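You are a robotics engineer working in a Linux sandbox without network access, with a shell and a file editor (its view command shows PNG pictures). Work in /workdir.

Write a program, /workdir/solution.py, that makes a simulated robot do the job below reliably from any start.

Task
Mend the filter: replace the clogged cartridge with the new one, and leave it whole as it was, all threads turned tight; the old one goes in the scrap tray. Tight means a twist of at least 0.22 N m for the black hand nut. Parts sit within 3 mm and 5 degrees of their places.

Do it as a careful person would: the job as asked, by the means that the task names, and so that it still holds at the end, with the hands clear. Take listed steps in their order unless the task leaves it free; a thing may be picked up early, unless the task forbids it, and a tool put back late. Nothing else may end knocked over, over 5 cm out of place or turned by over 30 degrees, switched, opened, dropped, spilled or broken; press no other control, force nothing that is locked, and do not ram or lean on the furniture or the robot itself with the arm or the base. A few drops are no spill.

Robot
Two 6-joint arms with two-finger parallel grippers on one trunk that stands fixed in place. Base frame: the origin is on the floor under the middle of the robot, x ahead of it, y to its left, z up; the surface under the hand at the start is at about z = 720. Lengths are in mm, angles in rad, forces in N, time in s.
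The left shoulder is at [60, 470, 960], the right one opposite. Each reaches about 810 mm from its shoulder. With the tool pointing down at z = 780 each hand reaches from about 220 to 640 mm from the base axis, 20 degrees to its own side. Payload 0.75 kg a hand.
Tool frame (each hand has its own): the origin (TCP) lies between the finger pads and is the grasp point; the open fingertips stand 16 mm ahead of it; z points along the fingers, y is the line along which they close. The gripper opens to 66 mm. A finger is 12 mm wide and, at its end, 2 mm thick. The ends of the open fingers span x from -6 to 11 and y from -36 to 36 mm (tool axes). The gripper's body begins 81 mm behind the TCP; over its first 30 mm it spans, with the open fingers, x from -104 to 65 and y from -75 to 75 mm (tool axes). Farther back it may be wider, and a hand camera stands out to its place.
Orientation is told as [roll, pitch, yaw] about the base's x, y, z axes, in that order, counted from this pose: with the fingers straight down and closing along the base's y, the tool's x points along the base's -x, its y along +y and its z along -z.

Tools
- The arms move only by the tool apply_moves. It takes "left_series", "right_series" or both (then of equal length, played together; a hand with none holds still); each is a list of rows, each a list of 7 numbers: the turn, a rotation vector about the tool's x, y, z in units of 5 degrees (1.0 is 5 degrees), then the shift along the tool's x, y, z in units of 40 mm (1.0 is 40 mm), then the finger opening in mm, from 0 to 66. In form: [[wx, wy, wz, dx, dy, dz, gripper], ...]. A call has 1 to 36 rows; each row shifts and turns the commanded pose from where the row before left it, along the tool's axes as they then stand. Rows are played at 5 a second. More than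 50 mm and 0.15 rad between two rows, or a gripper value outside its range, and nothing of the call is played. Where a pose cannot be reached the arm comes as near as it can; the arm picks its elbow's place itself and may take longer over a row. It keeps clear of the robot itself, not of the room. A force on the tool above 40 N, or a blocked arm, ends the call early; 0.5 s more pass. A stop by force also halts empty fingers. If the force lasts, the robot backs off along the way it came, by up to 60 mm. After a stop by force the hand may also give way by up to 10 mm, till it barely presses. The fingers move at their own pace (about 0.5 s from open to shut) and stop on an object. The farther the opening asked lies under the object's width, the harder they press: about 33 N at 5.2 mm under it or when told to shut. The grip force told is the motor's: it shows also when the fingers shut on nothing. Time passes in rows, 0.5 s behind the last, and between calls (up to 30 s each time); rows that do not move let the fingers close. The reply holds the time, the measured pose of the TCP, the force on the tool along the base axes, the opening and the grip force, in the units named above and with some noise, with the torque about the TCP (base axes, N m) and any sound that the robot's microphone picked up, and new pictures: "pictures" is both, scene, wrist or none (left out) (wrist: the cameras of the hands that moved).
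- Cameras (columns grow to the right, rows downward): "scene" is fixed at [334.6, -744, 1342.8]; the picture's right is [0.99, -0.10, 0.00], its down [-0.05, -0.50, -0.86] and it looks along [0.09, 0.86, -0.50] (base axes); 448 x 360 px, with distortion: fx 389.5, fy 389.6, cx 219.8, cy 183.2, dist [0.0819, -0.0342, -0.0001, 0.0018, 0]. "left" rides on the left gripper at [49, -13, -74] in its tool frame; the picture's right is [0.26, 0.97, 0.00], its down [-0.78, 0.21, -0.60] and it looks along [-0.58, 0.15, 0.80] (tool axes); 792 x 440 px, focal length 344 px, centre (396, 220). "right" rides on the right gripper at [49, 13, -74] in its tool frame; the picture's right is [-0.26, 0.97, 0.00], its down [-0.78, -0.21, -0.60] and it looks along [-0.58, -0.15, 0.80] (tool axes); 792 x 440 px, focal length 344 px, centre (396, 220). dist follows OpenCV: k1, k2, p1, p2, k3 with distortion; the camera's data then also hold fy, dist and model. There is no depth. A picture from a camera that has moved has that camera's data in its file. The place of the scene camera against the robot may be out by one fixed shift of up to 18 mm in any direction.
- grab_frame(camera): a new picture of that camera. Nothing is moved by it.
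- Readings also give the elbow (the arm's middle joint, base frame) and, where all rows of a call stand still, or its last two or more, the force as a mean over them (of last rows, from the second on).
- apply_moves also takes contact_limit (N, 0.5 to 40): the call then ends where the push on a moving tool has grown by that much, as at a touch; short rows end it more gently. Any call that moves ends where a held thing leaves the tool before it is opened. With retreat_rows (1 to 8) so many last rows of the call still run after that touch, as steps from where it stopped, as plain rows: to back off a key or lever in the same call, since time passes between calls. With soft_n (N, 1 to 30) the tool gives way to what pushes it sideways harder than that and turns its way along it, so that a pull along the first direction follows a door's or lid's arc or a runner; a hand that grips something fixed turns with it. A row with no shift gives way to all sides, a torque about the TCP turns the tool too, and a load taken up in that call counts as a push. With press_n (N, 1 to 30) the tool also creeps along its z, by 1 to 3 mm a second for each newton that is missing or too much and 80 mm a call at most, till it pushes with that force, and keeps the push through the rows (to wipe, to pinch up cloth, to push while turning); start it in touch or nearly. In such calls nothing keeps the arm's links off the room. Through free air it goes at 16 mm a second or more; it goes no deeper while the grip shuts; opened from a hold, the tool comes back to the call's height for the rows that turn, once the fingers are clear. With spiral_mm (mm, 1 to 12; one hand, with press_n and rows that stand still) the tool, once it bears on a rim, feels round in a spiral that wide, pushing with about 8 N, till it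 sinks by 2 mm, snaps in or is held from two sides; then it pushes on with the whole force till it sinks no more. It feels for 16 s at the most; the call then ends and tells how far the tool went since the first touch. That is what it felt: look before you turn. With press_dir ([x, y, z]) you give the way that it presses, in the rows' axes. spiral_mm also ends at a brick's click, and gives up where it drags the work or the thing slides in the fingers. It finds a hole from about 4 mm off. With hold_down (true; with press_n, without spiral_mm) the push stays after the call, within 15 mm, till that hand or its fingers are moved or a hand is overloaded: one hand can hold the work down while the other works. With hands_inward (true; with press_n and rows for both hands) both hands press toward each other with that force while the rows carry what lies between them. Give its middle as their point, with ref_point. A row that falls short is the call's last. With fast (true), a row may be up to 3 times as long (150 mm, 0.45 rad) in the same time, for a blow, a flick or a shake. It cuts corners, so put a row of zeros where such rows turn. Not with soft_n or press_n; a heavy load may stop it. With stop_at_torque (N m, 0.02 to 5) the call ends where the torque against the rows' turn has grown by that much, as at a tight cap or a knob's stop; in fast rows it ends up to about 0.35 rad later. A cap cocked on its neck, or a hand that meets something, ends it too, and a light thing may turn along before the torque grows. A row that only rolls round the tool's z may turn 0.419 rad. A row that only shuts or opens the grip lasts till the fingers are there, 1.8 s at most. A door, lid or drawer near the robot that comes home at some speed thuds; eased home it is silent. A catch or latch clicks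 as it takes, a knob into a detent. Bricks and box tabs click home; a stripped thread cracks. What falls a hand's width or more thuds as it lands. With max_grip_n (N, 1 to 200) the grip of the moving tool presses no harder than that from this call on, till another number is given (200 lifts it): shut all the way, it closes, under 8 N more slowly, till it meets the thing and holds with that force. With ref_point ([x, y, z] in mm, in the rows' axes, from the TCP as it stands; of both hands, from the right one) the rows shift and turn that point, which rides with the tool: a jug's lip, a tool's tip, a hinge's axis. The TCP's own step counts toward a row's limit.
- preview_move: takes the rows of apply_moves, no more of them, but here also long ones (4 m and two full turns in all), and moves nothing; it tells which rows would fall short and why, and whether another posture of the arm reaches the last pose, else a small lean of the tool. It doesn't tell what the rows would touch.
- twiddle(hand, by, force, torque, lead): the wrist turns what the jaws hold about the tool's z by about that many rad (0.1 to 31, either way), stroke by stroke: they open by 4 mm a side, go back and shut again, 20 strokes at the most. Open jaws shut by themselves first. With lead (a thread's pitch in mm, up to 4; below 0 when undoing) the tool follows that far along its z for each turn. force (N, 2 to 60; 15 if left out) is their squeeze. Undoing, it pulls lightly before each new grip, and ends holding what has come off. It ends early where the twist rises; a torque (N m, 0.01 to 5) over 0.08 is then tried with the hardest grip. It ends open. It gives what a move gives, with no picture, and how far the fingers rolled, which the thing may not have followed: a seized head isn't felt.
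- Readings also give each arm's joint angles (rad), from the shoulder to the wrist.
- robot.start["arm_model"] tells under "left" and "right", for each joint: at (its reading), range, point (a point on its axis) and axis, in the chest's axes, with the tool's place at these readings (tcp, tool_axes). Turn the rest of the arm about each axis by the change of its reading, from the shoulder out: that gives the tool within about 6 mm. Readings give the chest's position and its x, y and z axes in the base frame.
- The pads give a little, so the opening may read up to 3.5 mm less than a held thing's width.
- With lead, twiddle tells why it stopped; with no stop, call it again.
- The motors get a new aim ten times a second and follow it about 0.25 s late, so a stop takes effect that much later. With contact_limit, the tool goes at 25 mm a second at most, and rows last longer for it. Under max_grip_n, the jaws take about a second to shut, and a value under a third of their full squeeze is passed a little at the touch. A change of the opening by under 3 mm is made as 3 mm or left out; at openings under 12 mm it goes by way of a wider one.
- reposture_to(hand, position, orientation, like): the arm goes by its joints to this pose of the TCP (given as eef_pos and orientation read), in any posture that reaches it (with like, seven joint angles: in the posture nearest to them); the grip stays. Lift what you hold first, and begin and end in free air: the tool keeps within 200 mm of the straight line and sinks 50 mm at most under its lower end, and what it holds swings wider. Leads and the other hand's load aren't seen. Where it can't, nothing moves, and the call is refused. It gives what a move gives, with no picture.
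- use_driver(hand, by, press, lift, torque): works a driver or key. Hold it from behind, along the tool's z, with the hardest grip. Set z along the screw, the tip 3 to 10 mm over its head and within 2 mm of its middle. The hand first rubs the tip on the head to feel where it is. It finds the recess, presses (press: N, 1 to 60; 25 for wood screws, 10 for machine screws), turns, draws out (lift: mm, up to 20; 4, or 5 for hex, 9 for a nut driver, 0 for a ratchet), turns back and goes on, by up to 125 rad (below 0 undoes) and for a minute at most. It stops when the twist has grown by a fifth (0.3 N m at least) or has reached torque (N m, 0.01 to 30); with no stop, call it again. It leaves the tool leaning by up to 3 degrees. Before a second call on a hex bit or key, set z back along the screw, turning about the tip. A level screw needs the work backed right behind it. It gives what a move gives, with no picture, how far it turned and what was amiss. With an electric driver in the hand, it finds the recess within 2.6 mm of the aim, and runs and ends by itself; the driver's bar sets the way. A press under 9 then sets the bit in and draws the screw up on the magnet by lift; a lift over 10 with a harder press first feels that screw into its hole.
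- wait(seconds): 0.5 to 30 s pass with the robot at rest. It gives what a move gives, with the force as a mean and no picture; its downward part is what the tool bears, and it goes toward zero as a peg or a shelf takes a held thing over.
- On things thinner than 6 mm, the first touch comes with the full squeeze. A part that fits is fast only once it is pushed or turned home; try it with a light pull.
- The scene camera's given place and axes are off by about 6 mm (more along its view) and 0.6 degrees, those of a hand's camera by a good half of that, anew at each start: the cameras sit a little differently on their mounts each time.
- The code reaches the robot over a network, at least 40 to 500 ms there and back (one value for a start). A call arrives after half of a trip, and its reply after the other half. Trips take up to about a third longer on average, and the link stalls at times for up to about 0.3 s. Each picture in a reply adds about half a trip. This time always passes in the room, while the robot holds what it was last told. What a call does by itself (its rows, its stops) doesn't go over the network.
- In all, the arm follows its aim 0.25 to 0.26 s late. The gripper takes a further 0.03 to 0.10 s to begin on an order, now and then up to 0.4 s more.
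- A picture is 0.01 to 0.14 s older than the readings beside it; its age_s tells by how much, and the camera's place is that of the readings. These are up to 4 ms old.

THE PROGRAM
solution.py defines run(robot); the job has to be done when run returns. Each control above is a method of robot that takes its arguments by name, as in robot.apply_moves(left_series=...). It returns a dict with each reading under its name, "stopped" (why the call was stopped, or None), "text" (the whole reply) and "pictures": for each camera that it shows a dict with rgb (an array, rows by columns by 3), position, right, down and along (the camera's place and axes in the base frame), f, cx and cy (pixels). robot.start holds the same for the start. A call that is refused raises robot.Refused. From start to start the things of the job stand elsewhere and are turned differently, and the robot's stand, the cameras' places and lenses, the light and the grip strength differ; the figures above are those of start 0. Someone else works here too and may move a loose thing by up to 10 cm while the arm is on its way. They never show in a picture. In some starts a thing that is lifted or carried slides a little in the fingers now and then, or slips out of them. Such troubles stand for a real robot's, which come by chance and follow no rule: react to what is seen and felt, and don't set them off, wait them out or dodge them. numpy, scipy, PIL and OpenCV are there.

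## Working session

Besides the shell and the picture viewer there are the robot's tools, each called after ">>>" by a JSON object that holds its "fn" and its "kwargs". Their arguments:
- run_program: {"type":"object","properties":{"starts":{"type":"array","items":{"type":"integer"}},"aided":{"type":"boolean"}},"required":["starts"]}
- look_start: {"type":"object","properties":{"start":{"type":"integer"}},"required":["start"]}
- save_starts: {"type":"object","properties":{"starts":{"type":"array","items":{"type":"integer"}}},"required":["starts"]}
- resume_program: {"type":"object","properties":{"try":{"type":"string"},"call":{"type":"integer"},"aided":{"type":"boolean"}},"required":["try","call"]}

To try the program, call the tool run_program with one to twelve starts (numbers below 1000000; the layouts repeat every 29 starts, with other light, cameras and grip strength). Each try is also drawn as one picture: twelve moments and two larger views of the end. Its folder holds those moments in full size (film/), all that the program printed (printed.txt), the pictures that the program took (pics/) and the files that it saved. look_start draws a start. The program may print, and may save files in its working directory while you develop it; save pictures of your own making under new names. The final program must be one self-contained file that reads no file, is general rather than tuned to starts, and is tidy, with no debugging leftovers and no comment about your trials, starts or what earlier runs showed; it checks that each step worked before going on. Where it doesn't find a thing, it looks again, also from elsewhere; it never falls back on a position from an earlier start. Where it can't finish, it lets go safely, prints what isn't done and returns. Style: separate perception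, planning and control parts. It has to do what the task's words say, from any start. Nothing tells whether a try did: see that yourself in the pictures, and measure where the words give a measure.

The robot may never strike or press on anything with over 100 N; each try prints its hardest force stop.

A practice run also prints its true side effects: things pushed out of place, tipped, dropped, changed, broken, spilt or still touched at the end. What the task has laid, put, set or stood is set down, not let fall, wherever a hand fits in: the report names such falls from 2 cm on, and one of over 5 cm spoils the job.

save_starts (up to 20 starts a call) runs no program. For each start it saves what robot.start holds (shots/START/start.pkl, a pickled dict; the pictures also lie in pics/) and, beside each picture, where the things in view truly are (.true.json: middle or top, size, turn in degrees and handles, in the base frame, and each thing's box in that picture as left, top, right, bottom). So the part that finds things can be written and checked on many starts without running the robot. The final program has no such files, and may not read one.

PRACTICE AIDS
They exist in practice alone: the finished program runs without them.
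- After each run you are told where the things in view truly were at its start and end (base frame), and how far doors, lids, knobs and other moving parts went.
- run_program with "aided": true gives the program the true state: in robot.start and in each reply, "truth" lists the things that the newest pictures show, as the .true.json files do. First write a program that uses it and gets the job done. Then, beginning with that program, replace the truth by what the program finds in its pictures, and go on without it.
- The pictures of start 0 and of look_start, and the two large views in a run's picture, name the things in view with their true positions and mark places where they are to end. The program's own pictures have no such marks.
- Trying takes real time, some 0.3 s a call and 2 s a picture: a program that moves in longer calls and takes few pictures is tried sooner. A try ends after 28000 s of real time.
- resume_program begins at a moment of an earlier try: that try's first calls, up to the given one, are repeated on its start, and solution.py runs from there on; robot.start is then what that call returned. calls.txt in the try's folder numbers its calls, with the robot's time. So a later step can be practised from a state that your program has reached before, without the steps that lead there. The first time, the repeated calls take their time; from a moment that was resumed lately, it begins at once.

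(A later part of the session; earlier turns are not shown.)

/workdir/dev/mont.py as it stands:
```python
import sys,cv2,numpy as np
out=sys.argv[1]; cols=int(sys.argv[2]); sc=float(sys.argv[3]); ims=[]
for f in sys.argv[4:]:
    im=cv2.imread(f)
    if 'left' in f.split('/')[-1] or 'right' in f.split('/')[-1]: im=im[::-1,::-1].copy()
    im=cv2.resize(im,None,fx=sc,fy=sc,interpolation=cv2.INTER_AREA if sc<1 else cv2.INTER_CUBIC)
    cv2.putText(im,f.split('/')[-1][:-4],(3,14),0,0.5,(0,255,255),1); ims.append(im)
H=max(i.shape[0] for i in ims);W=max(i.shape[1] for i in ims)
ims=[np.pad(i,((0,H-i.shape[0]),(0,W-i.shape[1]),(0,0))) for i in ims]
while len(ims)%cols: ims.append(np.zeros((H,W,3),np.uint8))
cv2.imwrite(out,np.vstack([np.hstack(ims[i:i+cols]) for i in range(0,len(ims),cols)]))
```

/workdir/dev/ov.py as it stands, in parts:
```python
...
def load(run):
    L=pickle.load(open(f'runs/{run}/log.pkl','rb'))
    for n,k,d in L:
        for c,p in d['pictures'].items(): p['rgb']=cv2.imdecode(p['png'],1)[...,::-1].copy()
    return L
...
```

```bash
cd /workdir; cat dev/sid5.py dev/sid6.py dev/sid7.py; cat runs/006_start0/printed.txt | head -50; ls runs/007_start20 runs/007_start20/pics | head -30; python3 - <<'E'
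import pickle
s=pickle.load(open('shots/0/start.pkl','rb'))
for k,v in s.items():
    if k=='pictures':
        for c,p in v.items(): print(c,{a:b for a,b in p.items() if a!='rgb'})
    else: print(k,v)
E
```

```text
import sys; sys.path.insert(0,'dev'); from sid import *
from scipy.optimize import least_squares
np.set_printoptions(precision=2)
def grav(K,q):
    p,R,J=K.fk(q,True); Jw=J[:3]-np.cross(J[3:].T,R[:,2]*110).T
    return -Jw[2]/1000
for run in ['007_start20','007_start25']:
  L=pickle.load(open(f'runs/{run}/log.pkl','rb')); K,D=data(run)
  byt={d['clock']:d for n,k,d in L if 'left_eef_pos' in d}
  for h in SH:
    X=D[h][2:]; print(run,h)
    E=np.array([1000*(d['q']-d['Q'][-1]) for d in X]); G=np.array([grav(K[h],d['q']) for d in X])
    JF=np.array([d['J'][:3].T@byt[d['t']][h+'_ft_force']/1000 for d in X]); JT=np.array([d['J'][3:].T@byt[d['t']][h+'_wrist_torque'] for d in X])
    # offset of the command: rigid transform in the base frame
    M=[]
    for d in X:
        p=d['p']-[400,0,950]; B=np.eye(6); B[:3,3:]=-np.cross(np.eye(3),p)/1000; B[3:,3:]/=1000
        M.append(1000*np.linalg.solve(d['J'],B))
    M=np.array(M)
    rows=[];y=[]
    for i in range(len(X)):
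        for j in range(6):
            a=np.zeros(6+18); a[:6]=M[i,j]
            a[6+j]=JF[i,j] if j<3 else JT[i,j]
            if j in(1,2,4): a[12+j]=G[i,j]
            rows.append(a);y.append(E[i,j])
    A=np.array(rows);y=np.array(y);c=np.linalg.lstsq(A,y,rcond=1e-6)[0]; r=(y-A@c).reshape(-1,6)
    print(c[:18],'rms',r.std(0))
    print(' autocorr',[np.round(np.corrcoef(r[1:,j],r[:-1,j])[0,1],2) for j in range(6)])
    dq=np.array([np.abs(d['Q'][-1]-a['Q'][-1]).max() for a,d in zip(X,X[1:])]); dr=np.diff(r,axis=0)
    for lo,hi in((0,.001),(.001,.05),(.05,.2),(.2,9)): m=(dq>=lo)&(dq<hi); print('  ',lo,m.sum(),dr[m].std(0),r[1:][m].std(0))
    if h=='right': print(np.round(np.corrcoef(r.T),2))
import sys; sys.path.insert(0,'dev'); from sid import *
np.set_printoptions(precision=2)
for run in ['007_start20','007_start25']:
  L=pickle.load(open(f'runs/{run}/log.pkl','rb')); K,D=data(run)
  byt={d['clock']:d for n,k,d in L if 'left_eef_pos' in d}
  for h in SH:
    X=D[h][2:]; print(run,h)
    E=np.array([1000*(d['q']-d['Q'][-1]) for d in X])
    JF=np.array([d['J'][:3].T@byt[d['t']][h+'_ft_force']/1000 for d in X]); JT=np.array([d['J'][3:].T@byt[d['t']][h+'_wrist_torque'] for d in X])
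    G=np.array([-d['J'][2]/1000 for d in X])
    for j in (0,1,2,4):
        A=np.c_[G[:,1],G[:,2],G[:,4],JF[:,[1,2,4]],JT[:,4]] if j else np.c_[np.ones(len(X)),JF[:,[0,3]],JT[:,[0,3,5]]]
        c=np.linalg.lstsq(A,E[:,j],rcond=None)[0]; print(j,c,(E[:,j]-A@c).std().round(2))
    # sign model
    S=[];Y=[]
    for i in range(1,len(X)):
        dq=X[i]['q']-X[i-1]['q']
        if np.all(np.abs(dq[[1,2,4]])>.01): S.append(np.sign(dq[[1,2,4]])); Y.append(np.r_[JF[i,[1,2,4]],JT[i,4]])
    S=np.array(S);Y=np.array(Y);c=np.linalg.lstsq(S,Y,rcond=None)[0]; print(c,(Y-S@c).std(0))
import sys; sys.path.insert(0,'dev'); from sid import *
np.set_printoptions(precision=2)
run=sys.argv[1]; h='right'
L=pickle.load(open(f'runs/{run}/log.pkl','rb')); K,D=data(run); byt={d['clock']:d for n,k,d in L if 'left_eef_pos' in d}
X=D[h]; q0=X[0]['Q'][-1]
for s,j in enumerate((2,1,0,4)):
    Y=X[2+40*s:42+40*s]; o=[]
    for d in Y:
        r=byt[d['t']]; J=d['J']; Jw=J[:3]-np.cross(J[3:].T,d['R'][:,2]*199.7).T
        tau=Jw.T@r[h+'_mean force']/1000+J[3:].T@r[h+'_wrist_torque']
        o.append([1000*(d['Q'][-1]-q0)[j],1000*(d['q']-q0)[j],tau[j]*10])
    o=np.array(o); print('joint',j)
    for r in o.T: print(' '.join('%3d'%round(x) for x in r))
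left err [-0.4 -0.7  5.5] [-0.03 -0.19 -0.1 ] F [-1.0, 0.6, 4.1] [0.23, 0.09, -0.06] t 2.7
right err [-0.5 -2.1  0.5] [-0.09 -0.06 -0.17] F [-16.9, -12.4, -3.7] [0.13, -0.23, 0.03] t 4.8
right err [1.1 0.2 0.4] [-0.03 -0.16 -0.06] F [-16.7, -12.5, -4.0] [0.12, -0.3, 0.01] t 6.0
right err [1.  3.5 5. ] [ 0.26 -0.17  0.29] F [1.9, 2.2, 5.1] [-0.28, 0.13, -0.04] t 7.4
right err [-2.   1.1 -5.5] [-0.07  0.3   0.11] F [7.4, 6.6, 3.5] [-0.16, 0.21, -0.01] t 8.6
>> 10.7 None [484.0, -137.3, 878.9] [-0.007, -0.002, -1.586] [8.6, 7.3, 2.5] [-0.1, 0.25, -0.01] 65.9 0.0 2.248
>> 12.8 None [483.8, -137.7, 878.8] [-0.011, -0.005, -1.585] [1.6, 1.7, 0.8] [-0.23, 0.25, 0.02] 58.6 33.2 2.246
>> 15.0 stopped in row 5 (right hand): the held thing left the tool; the commanded pose is now the measured one [470.6, -121.8, 879.9] [0.003, 0.017, -0.052] [-0.9, 0.5, 0.4] [0.05, -0.15, 0.01] 0.0 26.0 0.747
    water filter base [513.0, -174.0, 800.0] -72.0 7 [716.0, 884.0]
    clear filter housing [493.0, -136.0, 810.0] -72.0 7 [747.0, 872.0]
    black hand nut [502.0, -133.0, 881.0] -72.0 7 [866.0, 896.0]
>> 16.8 None [467.4, -121.5, 880.0] [-0.002, 0.026, -0.049] [-6.9, -4.8, -2.5] [0.12, -0.31, 0.03] 0.0 25.5 0.747
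    water filter base [511.0, -175.0, 800.0] -72.0 6 [717.0, 882.0]
    clear filter housing [490.0, -137.0, 809.0] -72.0 6 [747.0, 870.0]
    black hand nut [497.0, -135.0, 880.0] -72.0 6 [865.0, 895.0]
>> 22.4 None [472.1, -117.8, 884.6] [-0.017, 0.008, -2.346] [8.2, 7.9, 3.0] [-0.12, 0.05, 0.18] 52.2 0.0 3.042
>> 23.8 None [477.2, -124.5, 885.9] [-0.012, 0.009, -2.377] [5.9, 3.7, 4.1] [0.0, -0.22, 0.06] 0.0 26.1 3.06
>> 27.1 None [467.0, -116.3, 884.7] [0.014, -0.021, 1.824] [-4.0, 0.7, 1.2] [0.12, -0.14, 0.0] 0.0 26.2 -1.124
    water filter base [502.0, -178.0, 797.0] -66.0 0 [720.0, 874.0]
    clear filter housing [476.0, -142.0, 805.0] -66.0 0 [746.0, 864.0]
    black hand nut [476.0, -142.0, 877.0] -66.0 0 [864.0, 890.0]
>> 29.0 None [466.3, -116.9, 886.3] [0.021, -0.017, 1.829] [-12.0, -8.2, -3.1] [0.18, -0.23, -0.03] 0.0 25.8 -1.127
    water filter base [502.0, -178.0, 797.0] -66.0 0 [720.0, 874.0]
    clear filter housing [476.0, -142.0, 805.0] -66.0 0 [746.0, 864.0]
    black hand nut [476.0, -142.0, 877.0] -66.0 0 [864.0, 890.0]
>> 36.1 None [478.7, -126.5, 890.9] [-0.012, 0.011, -2.379] [5.1, 1.6, 6.1] [-0.28, 0.2, -0.03] 51.4 0.2 3.056
>> 37.7 None [468.6, -111.3, 891.4] [-0.026, 0.024, -2.356] [3.7, 6.1, 4.5] [0.04, -0.09, -0.03] 0.0 22.6 3.06
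>> 40.9 None [454.7, -97.7, 892.5] [0.003, -0.04, 1.855] [-3.2, 7.0, 7.2] [-0.23, -0.04, 0.0] 0.0 22.6 -1.121
    water filter base [472.0, -164.0, 798.0] -83.0 1 [718.0, 878.0]
    clear filter housing [458.0, -123.0, 807.0] -83.0 1 [747.0, 867.0]
    black hand nut [459.0, -124.0, 879.0] -81.0 1 [865.0, 893.0]
>> 42.9 None [453.7, -98.4, 892.5] [0.007, -0.038, 1.859] [-4.7, 5.0, 3.0] [0.04, -0.4, -0.02] 0.0 22.7 -1.124
    water filter base [471.0, -164.0, 798.0] -84.0 2 [718.0, 878.0]
    clear filter housing [458.0, -123.0, 807.0] -84.0 2 [747.0, 867.0]
    black hand nut [458.0, -125.0, 879.0] -82.0 2 [866.0, 893.0]
>> 49.7 None [472.4, -121.7, 893.0] [-0.019, 0.007, -2.343] [2.4, 0.9, 10.4] [-0.07, 0.29, 0.25] 51.8 0.1 3.03
>> 51.3 None [471.9, -122.6, 890.2] [-0.019, 0.0, -2.367] [-4.1, -4.0, 5.0] [0.02, 0.01, 0.07] 0.0 26.3 3.056
>> 54.5 None [472.1, -123.4, 885.1] [0.014, -0.014, 1.811] [-3.3, -3.2, 1.8] [-0.15, 0.06, 0.0] 0.0 25.6 -1.122
    water filter base [445.0, -139.0, 797.0] -103.0 0 [720.0, 874.0]
    clear filter housing [446.0, -95.0, 805.0] -103.0 0 [746.0, 864.0]
    black hand nut [446.0, -95.0, 877.0] -101.0 0 [864.0, 890.0]
>> 56.4 None [471.1, -124.2, 885.5] [0.021, -0.011, 1.813] [-10.8, -9.1, -5.0] [0.1, -0.29, -0.01] 0.0 25.6 -1.124
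    water filter base [445.0, -139.0, 797.0] -103.0 0 [720.0, 874.0]
    clear filter housing [446.0, -95.0, 805.0] -103.0 0 [746.0, 864.0]
    black hand nut [446.0, -95.0, 877.0] -101.0 0 [864.0, 890.0]
>> 63.1 None [474.0, -125.3, 887.5] [-0.019, -0.004, -2.361] [-5.7, -7.0, 0.7] [0.28, -0.11, 0.13] 51.8 0.1 3.046
>> 64.5 None [473.4, -123.3, 887.2] [-0.019, 0.0, -2.373] [4.6, 3.3, 3.8] [-0.22, 0.23, 0.03] 0.0 26.0 3.061
>> 67.7 None [472.9, -123.7, 886.9] [0.012, -0.014, 1.81] [-3.1, -2.7, 1.7] [-0.14, 0.08, 0.01] 0.0 25.9 -1.122
    water filter base [435.0, -116.0, 797.0] -120.0 0 [720.0, 874.0]
    clear filter housing [448.0, -75.0, 805.0] -120.0 0 [746.0, 864.0]
runs/007_start20:
calls.txt
film
film.png
log.pkl
pics
printed.txt
solution.py

runs/007_start20/pics:
000_left.json
000_left.png
000_right.json
000_right.png
000_scene.json
000_scene.png
003_scene.json
003_scene.png
006_left.json
006_left.png
020_left.json
020_left.png
024_left.json
024_left.png
031_left.json
031_left.png
035_left.json
035_left.png
039_left.json
039_left.png
stopped None
text clock: 0.0
left_eef_pos: [281.1, 65.9, 1071.0]
left_orientation: [0.016, 0.007, -0.003]
left_ft_force: [-0.4, 0.0, -0.3]
left_wrist_torque: [0.03, 0.03, 0.02]
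left_finger_gap: 65.9
left_finger_force: 0.1
left_joint angles: [1.07, 0.391, 0.0, 0.991, 0.0, 1.777, 1.065]
left_elbow: [141.0, 321.0, 1215.0]
right_eef_pos: [389.2, -238.1, 1014.7]
right_orientation: [-0.009, 0.012, 0.005]
right_ft_force: [0.2, -0.1, 0.4]
right_wrist_torque: [0.04, 0.02, -0.01]
right_finger_gap: 65.9
right_finger_force: 0.1
right_joint angles: [0.613, 0.161, 0.0, 1.517, 0.0, 1.478, 0.607]
right_elbow: [148.0, -408.1, 1247.0]
chest position: [0.1, -0.3, 960.0]
chest axes: [[1.0, 0.0004, 0.0], [-0.0004, 1.0, 0.0], [0.0, 0.0, 1.0]]
clock 0.0
left_eef_pos [281.1, 65.9, 1071.0]
left_orientation [0.016, 0.007, -0.003]
left_ft_force [-0.4, 0.0, -0.3]
left_wrist_torque [0.03, 0.03, 0.02]
left_finger_gap 65.9
left_finger_force 0.1
left_joint angles [1.07, 0.391, 0.0, 0.991, 0.0, 1.777, 1.065]
left_elbow [141.0, 321.0, 1215.0]
right_eef_pos [389.2, -238.1, 1014.7]
right_orientation [-0.009, 0.012, 0.005]
right_ft_force [0.2, -0.1, 0.4]
right_wrist_torque [0.04, 0.02, -0.01]
right_finger_gap 65.9
right_finger_force 0.1
right_joint angles [0.613, 0.161, 0.0, 1.517, 0.0, 1.478, 0.607]
right_elbow [148.0, -408.1, 1247.0]
chest position [0.1, -0.3, 960.0]
chest axes [[1.0, 0.0004, 0.0], [-0.0004, 1.0, 0.0], [0.0, 0.0, 1.0]]
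scene {'position': array([ 334.6, -744. , 1342.8]), 'right': array([ 0.9948, -0.1014,  0.    ]), 'down': array([-0.0511, -0.5018, -0.8635]), 'along': array([ 0.0876,  0.859 , -0.5044]), 'f': 389.5, 'cx': 219.8, 'cy': 183.2, 'fy': 389.6, 'dist': array([ 0.0819, -0.0342, -0.0001,  0.0018,  0.    ]), 'model': 'radial', 'age_s': 0.048}
right {'position': array([ 341.4, -225.5, 1089.1]), 'right': array([ 0.2508,  0.968 , -0.0119]), 'down': array([ 0.7831, -0.1956,  0.5904]), 'along': array([ 0.5691, -0.1575, -0.8071]), 'f': 343.8, 'cx': 396.0, 'cy': 220.0, 'age_s': 0.022}
left {'position': array([ 233.3,   52.6, 1145.9]), 'right': array([-0.252 ,  0.9676,  0.0143]), 'down': array([0.7803, 0.1944, 0.5945]), 'along': array([ 0.5724,  0.1611, -0.804 ]), 'f': 343.8, 'cx': 396.0, 'cy': 220.0, 'age_s': 0.04}
arm_model {'left': {'at': [1.07024, 0.39095, 0.00017, 0.9917, -0.00017, 1.77605, 1.06517], 'range': [[-3.05433, 3.05433], [-1.81514, 1.22173], [0.0, 0.0], [0.03491, 3.10669], [-3.05433, 3.05433], [-1.8326, 2.19911], [-3.05433, 3.05433]], 'point': [[60.0, 470.0, -48.0], [60.0, 470.0, 0.0], [60.0, 470.0, 0.0], [141.3, 321.4, 254.7], [235.6, 149.1, 292.1], [282.7, 62.9, 310.8], [281.9, 64.4, 206.1]], 'axis': [[0.0, 0.0, -1.0], [0.8773, 0.48, 0.0], [0.0, 0.0, 0.0], [0.8773, 0.48, 0.0], [-0.4715, 0.8618, -0.1871], [0.8773, 0.48, 0.0002], [0.008, -0.015, 0.9999]], 'slides': [False, False, False, False, False, False, False], 'tcp': [281.2, 65.9, 111.1], 'tool_axes': [[-1.0, 0.0041, 0.0072], [0.0042, 0.9999, 0.015], [-0.0072, 0.015, -0.9999]]}, 'right': {'at': [0.61348, 0.16127, 0.0, 1.51652, 0.00052, 1.47829, 0.6072], 'range': [[-3.05433, 3.05433], [-1.81514, 1.22173], [0.0, 0.0], [0.03491, 3.10669], [-3.05433, 3.05433], [-1.8326, 2.19911], [-3.05433, 3.05433]], 'point': [[60.0, -470.0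, -48.1], [60.0, -470.0, 0.0], [60.0, -470.0, 0.0], [147.4, -408.4, 286.5], [310.0, -294.0, 265.2], [391.3, -236.7, 254.5], [390.1, -237.6, 149.8]], 'axis': [[0.0, 0.0, 1.0], [-0.5757, 0.8177, 0.0], [0.0, 0.0, 0.0], [-0.5757, 0.8177, 0.0], [0.813, 0.5724, -0.1068], [-0.5756, 0.8177, 0.0005], [-0.0122, -0.008, -0.9999]], 'slides': [False, False, False, False, False, False, False], 'tcp': [389.0, -238.3, 54.8], 'tool_axes': [[-0.9999, -0.0053, 0.0114], [-0.0054, 1.0, -0.0079], [-0.0114, -0.008, -0.9999]]}}
```

```bash
cd /workdir; ls runs/007_start20/pics/*.png | wc -l; F=$(ls runs/007_start20/pics/*right.png | awk 'NR%5==2' | head -6); python3 dev/mont.py dev/m.png 2 0.9 $F
```

```text
58
```

View /workdir/dev/m.png

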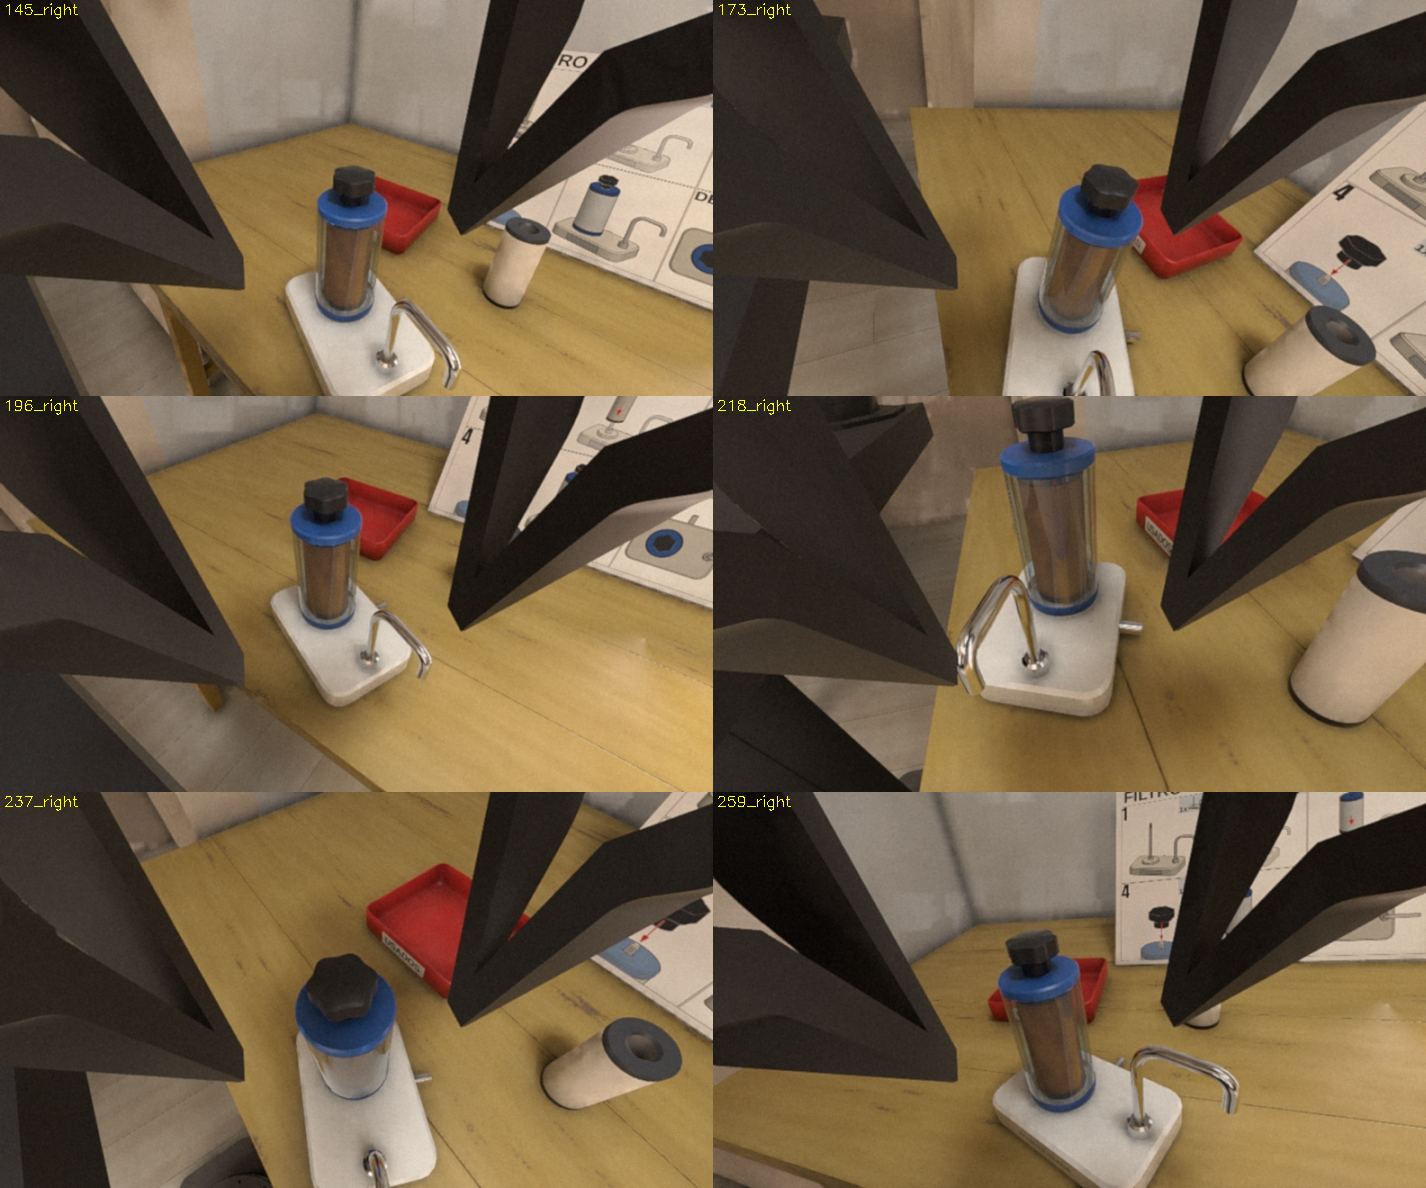

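```bash
mkdir -p /workdir/src && cd /workdir && cat > src/10_geometry.py <<'E'
"""Mend the water filter: nut off, housing off, swap the cartridge, housing on, nut tight.

Parts of this file: geometry, estimation, perception, control, planning, the job.
Lengths are in mm and angles in rad; a pose is a 4 x 4 matrix in the robot's base frame.
"""
import cv2
import numpy as np
from scipy.spatial import ConvexHull
from scipy.spatial.transform import Rotation


class Trouble(Exception):
    """A step cannot be finished."""


# ======================================================================================
# Geometry
# ======================================================================================

TABLE = 720.0
UP = np.array([0.0, 0.0, 1.0])
FINGERS_DOWN = np.diag([-1.0, 1.0, -1.0])
HANDS = ("left", "right")

SHOULDER = {"left": np.array([60.0, 470.0, 960.0]), "right": np.array([60.0, -470.0, 960.0])}
LINKS = np.array([[0, 0, 0], [0, 0, 0], [59.55, 0, 300], [0, 0, 300], [0, 0, 0], [0, 0, 0]])
JOINT_AXES = np.eye(3)[[2, 1, 1, 2, 1, 2]]
HAND_LENGTH = 199.7
UPPER_ARM, FOREARM = np.linalg.norm(LINKS[2:4], axis=1)
ELBOW_STRAIGHT = np.arctan2(LINKS[2, 0], LINKS[2, 2])


def rot(vector):
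    return cv2.Rodrigues(np.asarray(vector, float))[0]


def rotvec(matrix):
    return Rotation.from_matrix(matrix).as_rotvec()


def pose(position=(0, 0, 0), turn=(0, 0, 0)):
    """A pose from a position and a rotation vector or matrix."""
    result = np.eye(4)
    result[:3, :3] = turn if np.ndim(turn) == 2 else rot(turn)
    result[:3, 3] = position
    return result


def inverse(frame):
    return pose(-frame[:3, :3].T @ frame[:3, 3], frame[:3, :3].T)


def apply(frame, points):
    return np.asarray(points, float) @ frame[:3, :3].T + frame[:3, 3]


def difference(start, end):
    """Shift and turn from one pose to another, in the axes of the first."""
    step = inverse(start) @ end
    return np.r_[step[:3, 3], rotvec(step[:3, :3])]


def adjoint(frame):
    """Turns a small motion in the frame's own axes into one in the base frame."""
    turn, result = frame[:3, :3], np.zeros((6, 6))
    result[:3, :3] = result[3:, 3:] = turn
    result[:3, 3:] = np.cross(frame[:3, 3], turn.T).T
    return result


def raised(frame, height):
    return pose(UP * height) @ frame


def blend(start, end, share):
    step = difference(start, end) * share
    return start @ pose(step[:3], step[3:])


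def forward(joints):
    """The tool's pose from the shoulder, and the small motion that each joint gives."""
    frame, screws = np.eye(4), []
    for link, axis, angle in zip(LINKS, JOINT_AXES, joints):
        frame = frame @ pose(link, axis * angle)
        direction = frame[:3, :3] @ axis
        screws.append(np.r_[np.cross(frame[:3, 3], direction), direction])
    return frame @ pose(UP * HAND_LENGTH), np.array(screws).T


def backward(tool):
    """Joint angles, elbow up, for a tool pose from the shoulder; stretched out if too far."""
    x, y, z = tool[:3, 3] - HAND_LENGTH * tool[:3, 2]
    cosine = (x * x + y * y + z * z - UPPER_ARM ** 2 - FOREARM ** 2) / (2 * UPPER_ARM * FOREARM)
    bend, waist = np.arccos(np.clip(cosine, -1, 1)), np.arctan2(y, x)
    upper = np.arctan2(np.hypot(x, y), z) - np.arctan2(FOREARM * np.sin(bend), UPPER_ARM + FOREARM * np.cos(bend))
    wrist = (rot(UP * waist) @ rot([0, upper + bend, 0])).T @ tool[:3, :3]
    return np.array([waist, upper - ELBOW_STRAIGHT, bend + ELBOW_STRAIGHT, np.arctan2(wrist[1, 2], wrist[0, 2]),
                     np.arccos(np.clip(wrist[2, 2], -1, 1)), np.arctan2(wrist[2, 1], -wrist[2, 0])])


def bearing(origin, point):
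    return np.arctan2(point[1] - origin[1], point[0] - origin[0])


def tool_pose(position, heading, tilt=0.0, roll=0.0):
    """Fingers down, then tilted towards the heading and rolled about themselves."""
    return pose(position, rot(UP * heading) @ rot([0, -tilt, 0]) @ FINGERS_DOWN @ rot(UP * roll))
E
cat > dev/devlog.py <<'E'


# ---- development wrapper (not part of the final program) ----
import pickle, time, traceback
class Logged:
    def __init__(s, robot):
        s.r = robot; s.start = robot.start; s.Refused = robot.Refused; s.log = []; s.rec('start', {}, robot.start)
    def rec(s, name, kw, r):
        d = {k: v for k, v in r.items() if k != 'pictures'}
        d['pictures'] = {c: {**{k: v for k, v in p.items() if k != 'rgb'}, 'png': cv2.imencode('.png', p['rgb'][..., ::-1])[1]} for c, p in (r.get('pictures') or {}).items()}
        s.log.append((name, kw, d))
    def note(s, **kw): s.log[-1][2].setdefault('notes', []).append(kw)
    def __getattr__(s, name):
        def f(**kw):
            r = getattr(s.r, name)(**kw); s.rec(name, kw, r); return r
        return f
    def save(s): pickle.dump(s.log, open('log.pkl', 'wb'))
np.set_printoptions(precision=1, suppress=True, linewidth=200)
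E
cat > dev/c1.py <<'E'
SAG=np.array([0,38,12.5,0,60,0])/1e6
def sag(q):
    tool,S=forward(q); pts=[tool[:3,3]-tool[:3,2]*110]
    lever=-(S[2]+np.cross(S[3:].T,pts[0])[:,2])
    return np.array([0,38e-6*lever[1],7.5e-3,0,60e-6*lever[4],0])
BAND=np.array([2.8,12.5,7,3.3,6,3.4])/1000
class A:
    def __init__(s,robot,h):
        s.r=robot; s.h=h; s.rep=robot.start; s.bias=np.zeros(6)
    def q(s):
        r=s.rep; return backward(pose(np.array(r[s.h+'_eef_pos'])-SHOULDER[s.h],Rotation.from_euler('xyz',r[s.h+'_orientation']).as_matrix()@FINGERS_DOWN))
    def sync(s,T):
        s.rep=s.r.reposture_to(hand=s.h,position=list(T[:3,3]+SHOULDER[s.h]),orientation=list(Rotation.from_matrix(T[:3,:3]@FINGERS_DOWN).as_euler('xyz'))); s.cmd=T
    def send(s,Q):
        rows=[]
        for q in Q:
            T=forward(q)[0]; d=difference(s.cmd,T); rows.append([float(x) for x in np.r_[d[3:]/np.radians(5),d[:3]/40,66]]); s.cmd=T
        s.rep=s.r.apply_moves(**{s.h+'_series':rows}); s.r.note(h=s.h,Q=np.array(Q),q=s.q())
    def go(s,T,step=20,hold=2,relax=True,dead=0.0007):
        q=s.q(); T0=forward(q)[0]; d=difference(T0,T); n=int(max(np.linalg.norm(d[:3])/step,np.linalg.norm(d[3:])/.08))+1
        sg=np.zeros(6); Q=[]
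        for k in range(1,n+1):
            t=backward(blend(T0,T,k/n)); sg=np.clip(sg+(t-q)/dead,-1,1); q=t; Q.append(t-sag(t)+BAND*np.where(np.abs(sg)>.99,sg,0))
        Q+=[Q[-1]]*hold
        if relax: Q.append(t-sag(t))
        s.send(Q); e=s.q()-t
        return e*1000,forward(s.q())[0][:3,3]-T[:3,3]
def run(robot):
    robot=Logged(robot); rng=np.random.default_rng(1)
    try:
      for h,sg in(('left',1),('right',-1)):
        a=A(robot,h); a.sync(tool_pose([380,-sg*100,120],-sg*.26,.2))
      for h,sg in(('left',1),('right',-1)):
        a=A(robot,h); a.sync(tool_pose([380,-sg*100,110],-sg*.26,.2))
        for i in range(5):
            az=-sg*rng.uniform(.1,.6); r=rng.uniform(400,560); tilt=.45*(r>480)
            T=tool_pose([r*np.cos(az),r*np.sin(az),rng.uniform(60,90)],az,tilt)
            print(h,round(r),tilt)
            for k in range(5): print('   ',*a.go(T))
            for k in range(1,6): print('  v',*a.go(raised(T,-8*k)))
        a.go(tool_pose([380,-sg*100,110],-sg*.26,.2))
    finally: robot.save()
E
cat src/10_geometry.py dev/devlog.py dev/c1.py > solution.py
```

```text
(no output)
```

>>> {"fn": "run_program", "kwargs": {"starts": [20]}}

```text
start 20: the program ran to its end; ended at 175 s after 106 calls; force stops 0; side effects: none; picture: runs/011_start20/film.png
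truly, at the start (base frame, mm): water filter base middle [361.0, -37.0, 797.0], turned -113.0 degrees; new cartridge middle [523.0, -115.0, 770.0], turned 85.0 degrees; clear filter housing middle [369.0, 6.0, 805.0], turned -113.0 degrees; black hand nut middle [369.0, 6.0, 877.0], turned -113.0 degrees; clogged cartridge middle [369.0, 6.0, 804.0], turned -113.0 degrees; filter scrap top [560.0, 90.0, 724.0], turned -87.0 degrees; scrap tray middle [560.0, 90.0, 737.0], turned -87.0 degrees
truly, at the end (base frame, mm): water filter base middle [361.0, -37.0, 797.0], turned -113.0 degrees; new cartridge middle [523.0, -115.0, 770.0], turned 85.0 degrees; clear filter housing middle [369.0, 6.0, 805.0], turned -113.0 degrees; black hand nut middle [369.0, 6.0, 877.0], turned -113.0 degrees; clogged cartridge middle [369.0, 6.0, 804.0], turned -113.0 degrees; filter scrap top [560.0, 90.0, 724.0], turned -87.0 degrees
0.5]
    [-0.4 -1.  -0.6  0.  -2.4 -5.6] [0.6 0.  0.6]
  v [-0.3 -1.6  8.2  0.  -2.6  3.4] [-1.2 -0.6 -1.8]
  v [-0.3 -0.2  2.  -0.   0.2 -1.5] [-0.4 -0.3 -0.5]
  v [ 0.1 -0.3 -1.3 -0.   1.6 -3.1] [-0.   0.   0.5]
  v [ 0.3 -5.9  6.3  0.  -2.4 -2.9] [-1.2 -0.3  0.6]
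  v [ 0.7 -2.2  0.7 -0.   5.5 -2.6] [-1.3 -0.2  0.7]
right 442 0.0
    [-1.3  2.3 -5.  -2.   7.7 -0.7] [-0.2 -1.1  0.5]
    [-1.6  1.2  0.2  2.  -3.5 -0.8] [ 0.8 -0.2 -0.6]
    [-1.8  0.7  0.7  2.   3.6 -1. ] [-0.7 -0.6 -0.5]
    [-0.2  0.8 -0.9 -2.  -7.   0.5] [ 1.7 -0.2 -0.1]
    [ 0.2 -1.6  4.8  0.  -1.1  1. ] [-0.8 -0.1 -0.7]
  v [ 0.1 -0.1  2.5  2.  -2.4  0.9] [-0.1  0.4 -0.7]
  v [ 0.6 -0.   8.8 -2.  -3.7  0.3] [-1.  -0.4 -2.6]
  v [ 0.3 -0.7  3.7  2.  -0.  -0.1] [-0.9  0.3 -0.8]
  v [ 0.2 -1.8  8.3 -0.  -3.6 -0.1] [-1.2 -0.2 -1.7]
  v [-0.1  4.6 -6.4  2.   3.8 -0.5] [ 0.8  0.5 -0.1]
right 478 0.0
    [ 3.9 -2.4  2.2 -2.   2.2  4.8] [-1.3  1.2  0.5]
    [  1.8   6.  -11.2  -2.    2.3   2.7] [1.7 0.9 0.5]
    [-1.1  2.2  5.7  0.  -2.9  2.1] [-0.  -0.5 -2.7]
    [-0.4  0.6  5.8 -0.  -1.4 -4.2] [-0.5 -0.3 -2. ]
    [-0.   1.   4.2 -2.  -0.2  3.9] [-0.4 -0.5 -1.7]
  v [-0.4  4.6  1.4 -0.  -1.  -2.2] [ 0.4 -0.1 -2.6]
  v [-0.2 -3.5 13.1 -2.  -9.5 -1.1] [-0.5 -0.6 -2.2]
  v [ 0.4 -1.7  0.   3.   1.6 -2.2] [-0.6  0.7  0.8]
  v [-0.2  0.2  5.2 -4.  -5.3  4. ] [ 0.3 -0.8 -1.6]
  v [-0.6  1.5  4.7 -1.  -3.2 -3.4] [-0.1 -0.5 -2.1]
right 516 0.45
    [ 1.5 -5.  13.4 -2.  -8.3  0.4] [-1.6 -0.5 -1.8]
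    [-1.7 -5.   6.7  1.9 -0.7 -4.4] [-1.1 -1.3  0.1]
    [-1.7 -1.   6.8  2.9 -7.8 -6.7] [ 0.1 -0.3 -1.4]
    [-1.5 -0.6  6.5  1.8 -0.9 -4.2] [-0.8 -1.  -2.1]
    [-1.3 -0.3  5.1  2.2  0.2 -5.1] [-0.8 -0.8 -1.8]
  v [-0.5 -2.9  8.8  2.4 -2.9 -5.5] [-1.4 -0.7 -1.6]
  v [-0.9 -3.2  6.9  3.8 -1.7 -0.3] [-1.3 -0.6 -0.8]
  v [ 2.3  0.8  1.2 -2.2 -4.   5. ] [-0.1  1.  -0.5]
  v [ 1.8 -1.4  6.7  0.5 -2.3  2.9] [-1.6  0.2 -1.6]
  v [-0.7 -0.2  1.6  0.5 -3.5 -1.1] [ 0.3 -0.1 -0.2]
right 426 0.0
    [-4.1 -7.2  5.5 -0.   1.7 -4.6] [-1.6 -2.1  1.4]
    [-0.8 -1.6  1.6  0.  -2.  -3.4] [ 0.  -0.3  0.2]
    [-0.2 -0.7  0.3 -0.   0.4 -2.8] [-0.2 -0.1  0.2]
    [-0.3 -2.1  2.7  0.  -2.6 -2.8] [-0.2 -0.1  0.1]
    [-0.8 -1.7  2.4  2.  -0.7 -3.3] [-0.5 -0.   0. ]
  v [ 0.8  2.6  0.3 -2.  -1.9 -1.8] [ 0.5  0.1 -1.2]
  v [-0.9  2.3  1.4  3.  -3.7  0.5] [ 0.5  0.4 -1.4]
  v [-1.   1.4  1.3  2.  -4.7  0.3] [ 0.7  0.2 -1. ]
  v [-0.4 -1.3  1.9  0.  -4.6 -2.9] [ 0.4 -0.   0. ]
  v [ 0.5 -2.9  7.8 -0.  -1.9 -2. ] [-1.6 -0.1 -1.1]
```

```bash
cd /workdir; cat > dev/a1.py <<'E'
import sys,pickle; exec(open('src/10_geometry.py').read()); exec(open('dev/c1.py').read())
np.set_printoptions(precision=1, suppress=True, linewidth=200)
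L=pickle.load(open('runs/011_start20/log.pkl','rb'))
for h in HANDS:
    N=[(d['notes'][0],d) for n,k,d in L if 'notes' in d and d['notes'][0]['h']==h]
    print(h)
    for (a,_),(b,d) in list(zip(N,N[1:]))[:32]:
        t=b['Q'][-1]+sag(b['Q'][-1]); t=b['Q'][-1]+sag(t); s=(b['Q'][-2]-b['Q'][-1])/BAND
        tool,S=forward(b['q']); w=tool[:3,3]-tool[:3,2]*199.7
        Jw=S[:3]+np.cross(S[3:].T,w).T
        tau=Jw.T@d[h+'_ft_force']/1000+S[3:].T@d[h+'_wrist_torque']
        print(' '.join('%2d'%x for x in np.round(s)),'| want',' '.join('%6.1f'%x for x in (t-a['q'])*1000),'| err',' '.join('%5.1f'%x for x in (b['q']-t)*1000),'| tau',' '.join('%5.2f'%x for x in tau))
E
python3 dev/a1.py
```

```text
left
 1 -1  1  0 -1 -1 | want    2.9   -0.7    6.8    0.6   -5.0   -1.4 | err  -2.1   2.0  -5.4  -1.4   3.4  -3.0 | tau -0.37  0.59 -0.53  0.12 -0.02  0.02
 1 -1  1  1 -1  1 | want    2.1   -2.0    5.4    1.4   -3.4    3.0 | err  -0.6   1.4   4.1  -2.0  -2.5   0.6 | tau  0.07  0.09  1.03  0.09 -0.35  0.04
 0 -1 -1  1  1  0 | want    0.6   -1.4   -4.1    2.0    2.5   -0.6 | err  -1.3   1.2  -2.9   0.6  -0.3  -1.4 | tau -0.17  1.60 -0.88  0.13  0.35  0.06
 1 -1  1  0  0  1 | want    1.3   -1.2    2.9   -0.6    0.3    1.4 | err   1.8   0.8  -1.6  -3.2  -0.2   3.2 | tau -0.15  1.48 -0.06  0.03  0.42  0.00
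-1  1  1  1 -1 -1 | want   -1.8    0.9   25.6    3.2  -25.5   -3.2 | err   0.2   0.6   2.4   5.0  -3.1  -3.1 | tau  0.09  0.44  0.87  0.09 -0.36  0.03
 0  1  1 -1 -1  1 | want   -0.2    1.8   20.5   -5.0  -22.3    3.1 | err   1.1  -1.0   1.8  -1.5  -4.8   5.4 | tau -0.25  0.20 -0.41  0.12  0.00  0.05
-1  1  1  1 -1 -1 | want   -1.1    4.2   20.1    1.5  -20.2   -5.4 | err   0.2  -0.1   5.8  -0.5  -7.8   3.2 | tau -0.17  1.03  0.28  0.11 -0.32  0.07
 0  1  1  0 -1 -1 | want   -0.2    3.9   15.1    0.5  -17.0   -3.2 | err   0.1  -2.6   7.3  -1.1  -4.6   2.6 | tau -0.14  0.15  0.80  0.12 -0.16  0.05
 0  1  1  1 -1 -1 | want   -0.1    7.1   12.7    1.1  -19.8   -2.6 | err   0.4  -4.0   7.2  -3.8  -7.2   4.4 | tau -0.66 -0.05 -0.21  0.12  0.09  0.07
-1  0 -1 -1  1 -1 | want -218.8  -71.0 -120.6    3.8  645.6   -4.4 | err  -0.8   0.1   5.2  -0.0  -1.3  -1.1 | tau -0.01  1.63 -0.33  0.09  0.14  0.02
 1  0 -1  0  1  1 | want    0.8   -0.1   -5.2    0.0    1.3    1.1 | err   2.0   0.6   2.5  -0.0   1.9  -0.3 | tau -0.18  0.83 -0.35  0.07  0.37 -0.00
-1  0 -1  0 -1  0 | want   -2.0   -0.6   -2.5    0.0   -1.9    0.3 | err   0.9   1.0   0.5   2.0  -4.5  -0.4 | tau  0.25  0.96 -0.17 -0.10 -0.07  0.03
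-1 -1  0 -1  1  0 | want   -0.9   -1.0   -0.5   -2.0    4.5    0.4 | err  -0.3   0.1   0.5  -0.0   3.4  -3.6 | tau  0.15  0.59  0.93 -0.13 -0.25  0.00
 0  0  0  0 -1  1 | want    0.3   -0.1   -0.5    0.0   -3.4    3.6 | err   0.5  -0.5   1.8  -2.0  -1.3   2.1 | tau -0.07  0.30 -0.26  0.10  0.05 -0.00
 0  0  1  1 -1 -1 | want   -0.5    0.3   25.2    2.0  -25.5   -2.1 | err   0.0  -0.3   3.5  -0.0   1.8  -2.3 | tau  0.17  0.05  1.29 -0.12 -0.33 -0.02
 0  1  1  0 -1  1 | want   -0.0    1.0   22.2    0.0  -28.2    2.3 | err  -0.3   1.5  -1.5   0.0   4.1   3.4 | tau -0.02 -0.25  1.33 -0.08 -0.38 -0.03
 0  0  1  0 -1 -1 | want    0.3   -0.1   26.2   -0.0  -30.1   -3.4 | err   0.1   0.4   1.1   0.0  -1.5  -3.2 | tau  0.26 -0.05  0.19 -0.09 -0.32  0.01
 0  1  1  0 -1  1 | want   -0.1    1.7   22.4   -0.0  -24.2    3.2 | err  -0.6   3.8  -7.7   2.0   3.9   0.9 | tau -0.18  1.25 -0.21 -0.16  0.17 -0.01
 0 -1  1 -1 -1 -1 | want    0.6   -0.9   30.2   -2.0  -29.3   -0.9 | err   0.7   0.5   1.3  -3.0  -1.8  -0.3 | tau  0.07  1.48 -0.74  0.03  0.30 -0.03
 1  1 -1  1  1  0 | want   59.8   54.5 -231.7    3.0  177.2    0.3 | err  -0.2  -0.3  -5.0   0.0   3.2  -3.1 | tau -0.52 -0.06 -0.21 -0.12  0.35 -0.00
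 0  0  1  0 -1  1 | want    0.2    0.3    5.0   -0.0   -3.2    3.1 | err  -0.2  -0.1   3.8   0.0  -5.7  -3.1 | tau  0.01  0.90  0.47 -0.04 -0.31 -0.01
 0  0 -1  0  1  1 | want    0.2    0.1   -3.8   -0.0    5.7    3.1 | err  -0.2   0.6  -4.0  -0.0   3.4   3.0 | tau -0.24  1.00 -0.57 -0.08  0.33  0.00
 0  0  1  0 -1 -1 | want    0.2   -0.6    4.0    0.0   -3.4   -3.0 | err  -0.2  -0.3  -2.2  -0.0  -1.5   3.0 | tau  0.21  0.96 -0.17 -0.08  0.09 -0.03
 0  0  1  0  1 -1 | want    0.2    0.3    2.2    0.0    1.5   -3.0 | err  -0.2  -1.3   0.4  -0.0   1.0  -4.1 | tau -0.01  0.78 -0.17 -0.10  0.33 -0.02
 0  0  1  0 -1  1 | want    0.2   -0.3   28.9    0.0  -28.6    4.1 | err  -0.2   0.2  12.9   0.0  -4.2   0.9 | tau  0.07  1.08  1.39 -0.07 -0.34  0.00
 0 -1  1  0 -1 -1 | want    0.2   -1.0   14.9   -0.0  -22.9   -0.9 | err  -1.4   1.5   3.2   2.0  -4.8  -0.2 | tau  0.03  1.26  0.47 -0.11 -0.37 -0.02
 1 -1  1 -1 -1  0 | want    1.4   -1.4   23.3   -2.0  -21.8    0.2 | err  -0.5   2.0  -1.5  -2.0  -0.5   0.7 | tau  0.06  0.23  0.14 -0.06 -0.07  0.02
 0 -1  1  1 -1  0 | want    0.5   -1.1   26.8    2.0  -25.7   -0.7 | err  -0.9   0.1   2.5  -2.0  -4.6   0.3 | tau -0.46  0.62 -0.08 -0.10 -0.05 -0.00
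 1  1  1  1 -1  0 | want    0.9    1.6   21.6    2.0  -21.2   -0.3 | err   0.7   3.5  -3.5  -2.0  -0.0   2.0 | tau -0.11  0.81 -0.72 -0.07  0.31 -0.02
 1  1 -1 -1 -1 -1 | want  399.4 -123.3  117.4    2.0 -444.1   -2.0 | err   3.6   0.2   1.1   0.4  -3.3  -3.1 | tau  0.41  0.03  0.79 -0.12 -0.31 -0.10
-1  0 -1  0  1  1 | want   -3.6   -0.2   -1.1   -0.4    3.3    3.1 | err   1.5   1.0  -1.0   1.6  -0.0   2.5 | tau -0.17  1.08 -0.85  0.09  0.39  0.03
-1 -1  1 -1  0 -1 | want   -1.5   -1.0    1.0   -1.6    0.0   -2.5 | err   2.2  -0.3   4.3  -1.7  -1.1   3.9 | tau  0.26  0.13  1.41 -0.12 -0.23 -0.04
right
-1 -1  1 -1 -1 -1 | want   -1.8   -3.0    6.2   -1.0   -7.2   -5.5 | err  -0.8   1.6  -0.6  -2.0  -1.0   3.0 | tau  0.04  1.16  0.06 -0.02 -0.17 -0.01
 1 -1  0  1  1 -1 | want    0.8   -1.6    0.6    2.0    1.0   -3.0 | err  -0.8  -1.0   4.7   4.0  -3.7  -4.2 | tau  0.13  2.23 -0.82  0.00  0.38 -0.03
 1  1 -1 -1  1  1 | want    0.8    1.0   -4.7   -4.0    3.7    4.2 | err  -0.4  -0.5   2.3   0.0   2.1   1.3 | tau  0.29  0.54  0.30  0.01  0.25 -0.00
 0  0 -1  0 -1 -1 | want    0.4    0.5   -2.3   -0.0   -2.1   -1.3 | err  -0.4  -1.0  -0.6   0.0  -2.4  -5.6 | tau -0.23  0.91 -0.94 -0.02  0.27 -0.05
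 0  1  1  0 -1  1 | want    0.4    2.2   25.6   -0.0  -23.8    5.6 | err  -0.3  -1.6   8.2   0.0  -2.6   3.4 | tau -0.02  0.96  0.96 -0.01  0.07  0.02
 0  1  1  0 -1 -1 | want    0.3    3.5   15.8   -0.0  -23.3   -3.4 | err  -0.3  -0.2   2.0  -0.0   0.2  -1.5 | tau  0.33  0.81 -0.64 -0.03  0.20 -0.01
 0  1  1  0 -1  1 | want    0.3    2.8   21.1    0.0  -26.0    1.5 | err   0.1  -0.3  -1.3  -0.0   1.6  -3.1 | tau  0.13  1.33 -0.64 -0.00  0.21 -0.01
 0  1  1  0 -1  1 | want   -0.1    3.6   23.5   -0.0  -27.1    3.1 | err   0.3  -5.9   6.3   0.0  -2.4  -2.9 | tau -0.29  0.61  0.69 -0.05  0.11 -0.00
 0  1  1  0 -1  1 | want   -0.3    9.8   15.0   -0.0  -22.9    2.9 | err   0.7  -2.2   0.7  -0.0   5.5  -2.6 | tau -0.18  0.43  0.92 -0.07  0.11  0.00
-1  1 -1  0  1  1 | want -125.7   63.9 -258.8    0.0  190.8    2.6 | err  -1.3   2.3  -5.0  -2.0   7.7  -0.7 | tau  0.07  0.99 -0.52  0.08  0.35 -0.04
 1 -1  1  1 -1  1 | want    1.3   -2.3    5.0    2.0   -7.7    0.7 | err  -1.6   1.2   0.2   2.0  -3.5  -0.8 | tau -0.03  1.91 -0.96  0.09  0.39  0.01
 1 -1  0 -1  1  1 | want    1.6   -1.2   -0.2   -2.0    3.5    0.8 | err  -1.8   0.7   0.7   2.0   3.6  -1.0 | tau -0.04  1.09 -0.21  0.09  0.36  0.01
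 1  0 -1 -1 -1  1 | want    1.8   -0.7   -0.7   -2.0   -3.6    1.0 | err  -0.2   0.8  -0.9  -2.0  -7.0   0.5 | tau  0.30  1.14 -0.70 -0.10 -0.16  0.02
 0 -1  1  1  1  0 | want    0.2   -0.8    0.9    2.0    7.0   -0.5 | err   0.2  -1.6   4.8   0.0  -1.1   1.0 | tau  0.22  0.50  0.68 -0.08 -0.08  0.05
 0  1  1  0 -1 -1 | want   -0.2    0.9   23.0   -0.0  -25.9   -1.0 | err   0.1  -0.1   2.5   2.0  -2.4   0.9 | tau  0.18  0.54 -0.40 -0.09 -0.02 -0.01
 0  0  1 -1 -1 -1 | want   -0.1    0.2   24.1   -2.0  -24.2   -0.9 | err   0.6  -0.0   8.8  -2.0  -3.7   0.3 | tau  0.30  0.77  1.28 -0.09 -0.37  0.04
 0  1  1  1 -1  0 | want   -0.6    0.9   16.7    2.0  -22.6   -0.3 | err   0.3  -0.7   3.7   2.0  -0.0  -0.1 | tau -0.60  0.56  1.34  0.09 -0.36 -0.01
 0  1  1 -1 -1  0 | want   -0.3    2.2   20.7   -2.0  -25.9    0.1 | err   0.2  -1.8   8.3  -0.0  -3.6  -0.1 | tau -0.11  1.11  0.55 -0.08  0.22 -0.02
 0  1  1  0 -1  0 | want   -0.2    4.0   15.1    0.0  -22.1    0.1 | err  -0.1   4.6  -6.4   2.0   3.8  -0.5 | tau  0.21  0.54  0.16 -0.09  0.01 -0.04
 1  1 -1 -1  1  0 | want   38.5  139.6 -372.8   -2.0  231.1    0.5 | err   3.9  -2.4   2.2  -2.0   2.2   4.8 | tau -0.25  0.36  1.06 -0.08 -0.07  0.06
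-1  1 -1  1 -1 -1 | want   -3.9    2.4   -2.2    2.0   -2.2   -4.8 | err   1.8   6.0 -11.2  -2.0   2.3   2.7 | tau  0.07  0.64  0.01 -0.09 -0.34  0.00
-1 -1  1  1 -1 -1 | want   -1.8   -6.0   11.2    2.0   -2.3   -2.7 | err  -1.1   2.2   5.7   0.0  -2.9   2.1 | tau -0.13  0.44  1.25 -0.13 -0.36  0.04
 1 -1 -1  0  1 -1 | want    1.1   -2.2   -5.7   -0.0    2.9   -2.1 | err  -0.4   0.6   5.8  -0.0  -1.4  -4.2 | tau -0.08  1.17  0.59  0.07  0.13 -0.02
 0  0 -1  0  1  1 | want    0.4   -0.6   -5.8    0.0    1.4    4.2 | err  -0.0   1.0   4.2  -2.0  -0.2   3.9 | tau  0.29  1.97  0.00  0.11  0.34 -0.01
 0 -1  1  1 -1 -1 | want    0.0   -5.6   30.0    2.0  -29.5   -3.9 | err  -0.4   4.6   1.4  -0.0  -1.0  -2.2 | tau -0.06  2.31 -0.54  0.10  0.17 -0.00
 0 -1  1  0 -1  1 | want    0.4   -8.0   30.8    0.0  -27.8    2.2 | err  -0.2  -3.5  13.1  -2.0  -9.5  -1.1 | tau  0.23  1.55  0.08  0.04 -0.05  0.02
 0  1  1  1 -1  1 | want    0.2    1.2   17.4    2.0  -18.6    1.1 | err   0.4  -1.7   0.0   3.0   1.6  -2.2 | tau  0.12 -0.58  1.29  0.10 -0.33 -0.01
 0  0  1 -1 -1  1 | want   -0.4    0.3   28.8   -3.0  -29.1    2.2 | err  -0.2   0.2   5.2  -4.0  -5.3   4.0 | tau  0.16  0.27  0.76 -0.08 -0.35 -0.01
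 0  0  1  1 -1 -1 | want    0.2   -0.6   22.2    4.0  -21.6   -4.0 | err  -0.6   1.5   4.7  -1.0  -3.2  -3.4 | tau  0.41 -0.05  1.02 -0.09 -0.37  0.03
 1 -1  1 -1 -1  1 | want  341.2 -182.7  246.6    1.0 -516.9    3.4 | err   1.5  -5.0  13.4  -2.0  -8.3   0.4 | tau  0.07  1.01  0.22 -0.03  0.07  0.01
-1  1 -1  1  1  0 | want   -1.5    5.0  -13.4    2.0    8.3   -0.4 | err  -1.7  -5.0   6.7   1.9  -0.7  -4.4 | tau -0.16  1.27  0.74  0.09  0.38  0.04
 1  1 -1 -1  0  1 | want    1.7    5.0   -6.7   -1.9    0.7    4.4 | err  -1.7  -1.0   6.8   2.9  -7.8  -6.7 | tau -0.24  1.94 -1.03  0.08  0.33  0.03
```

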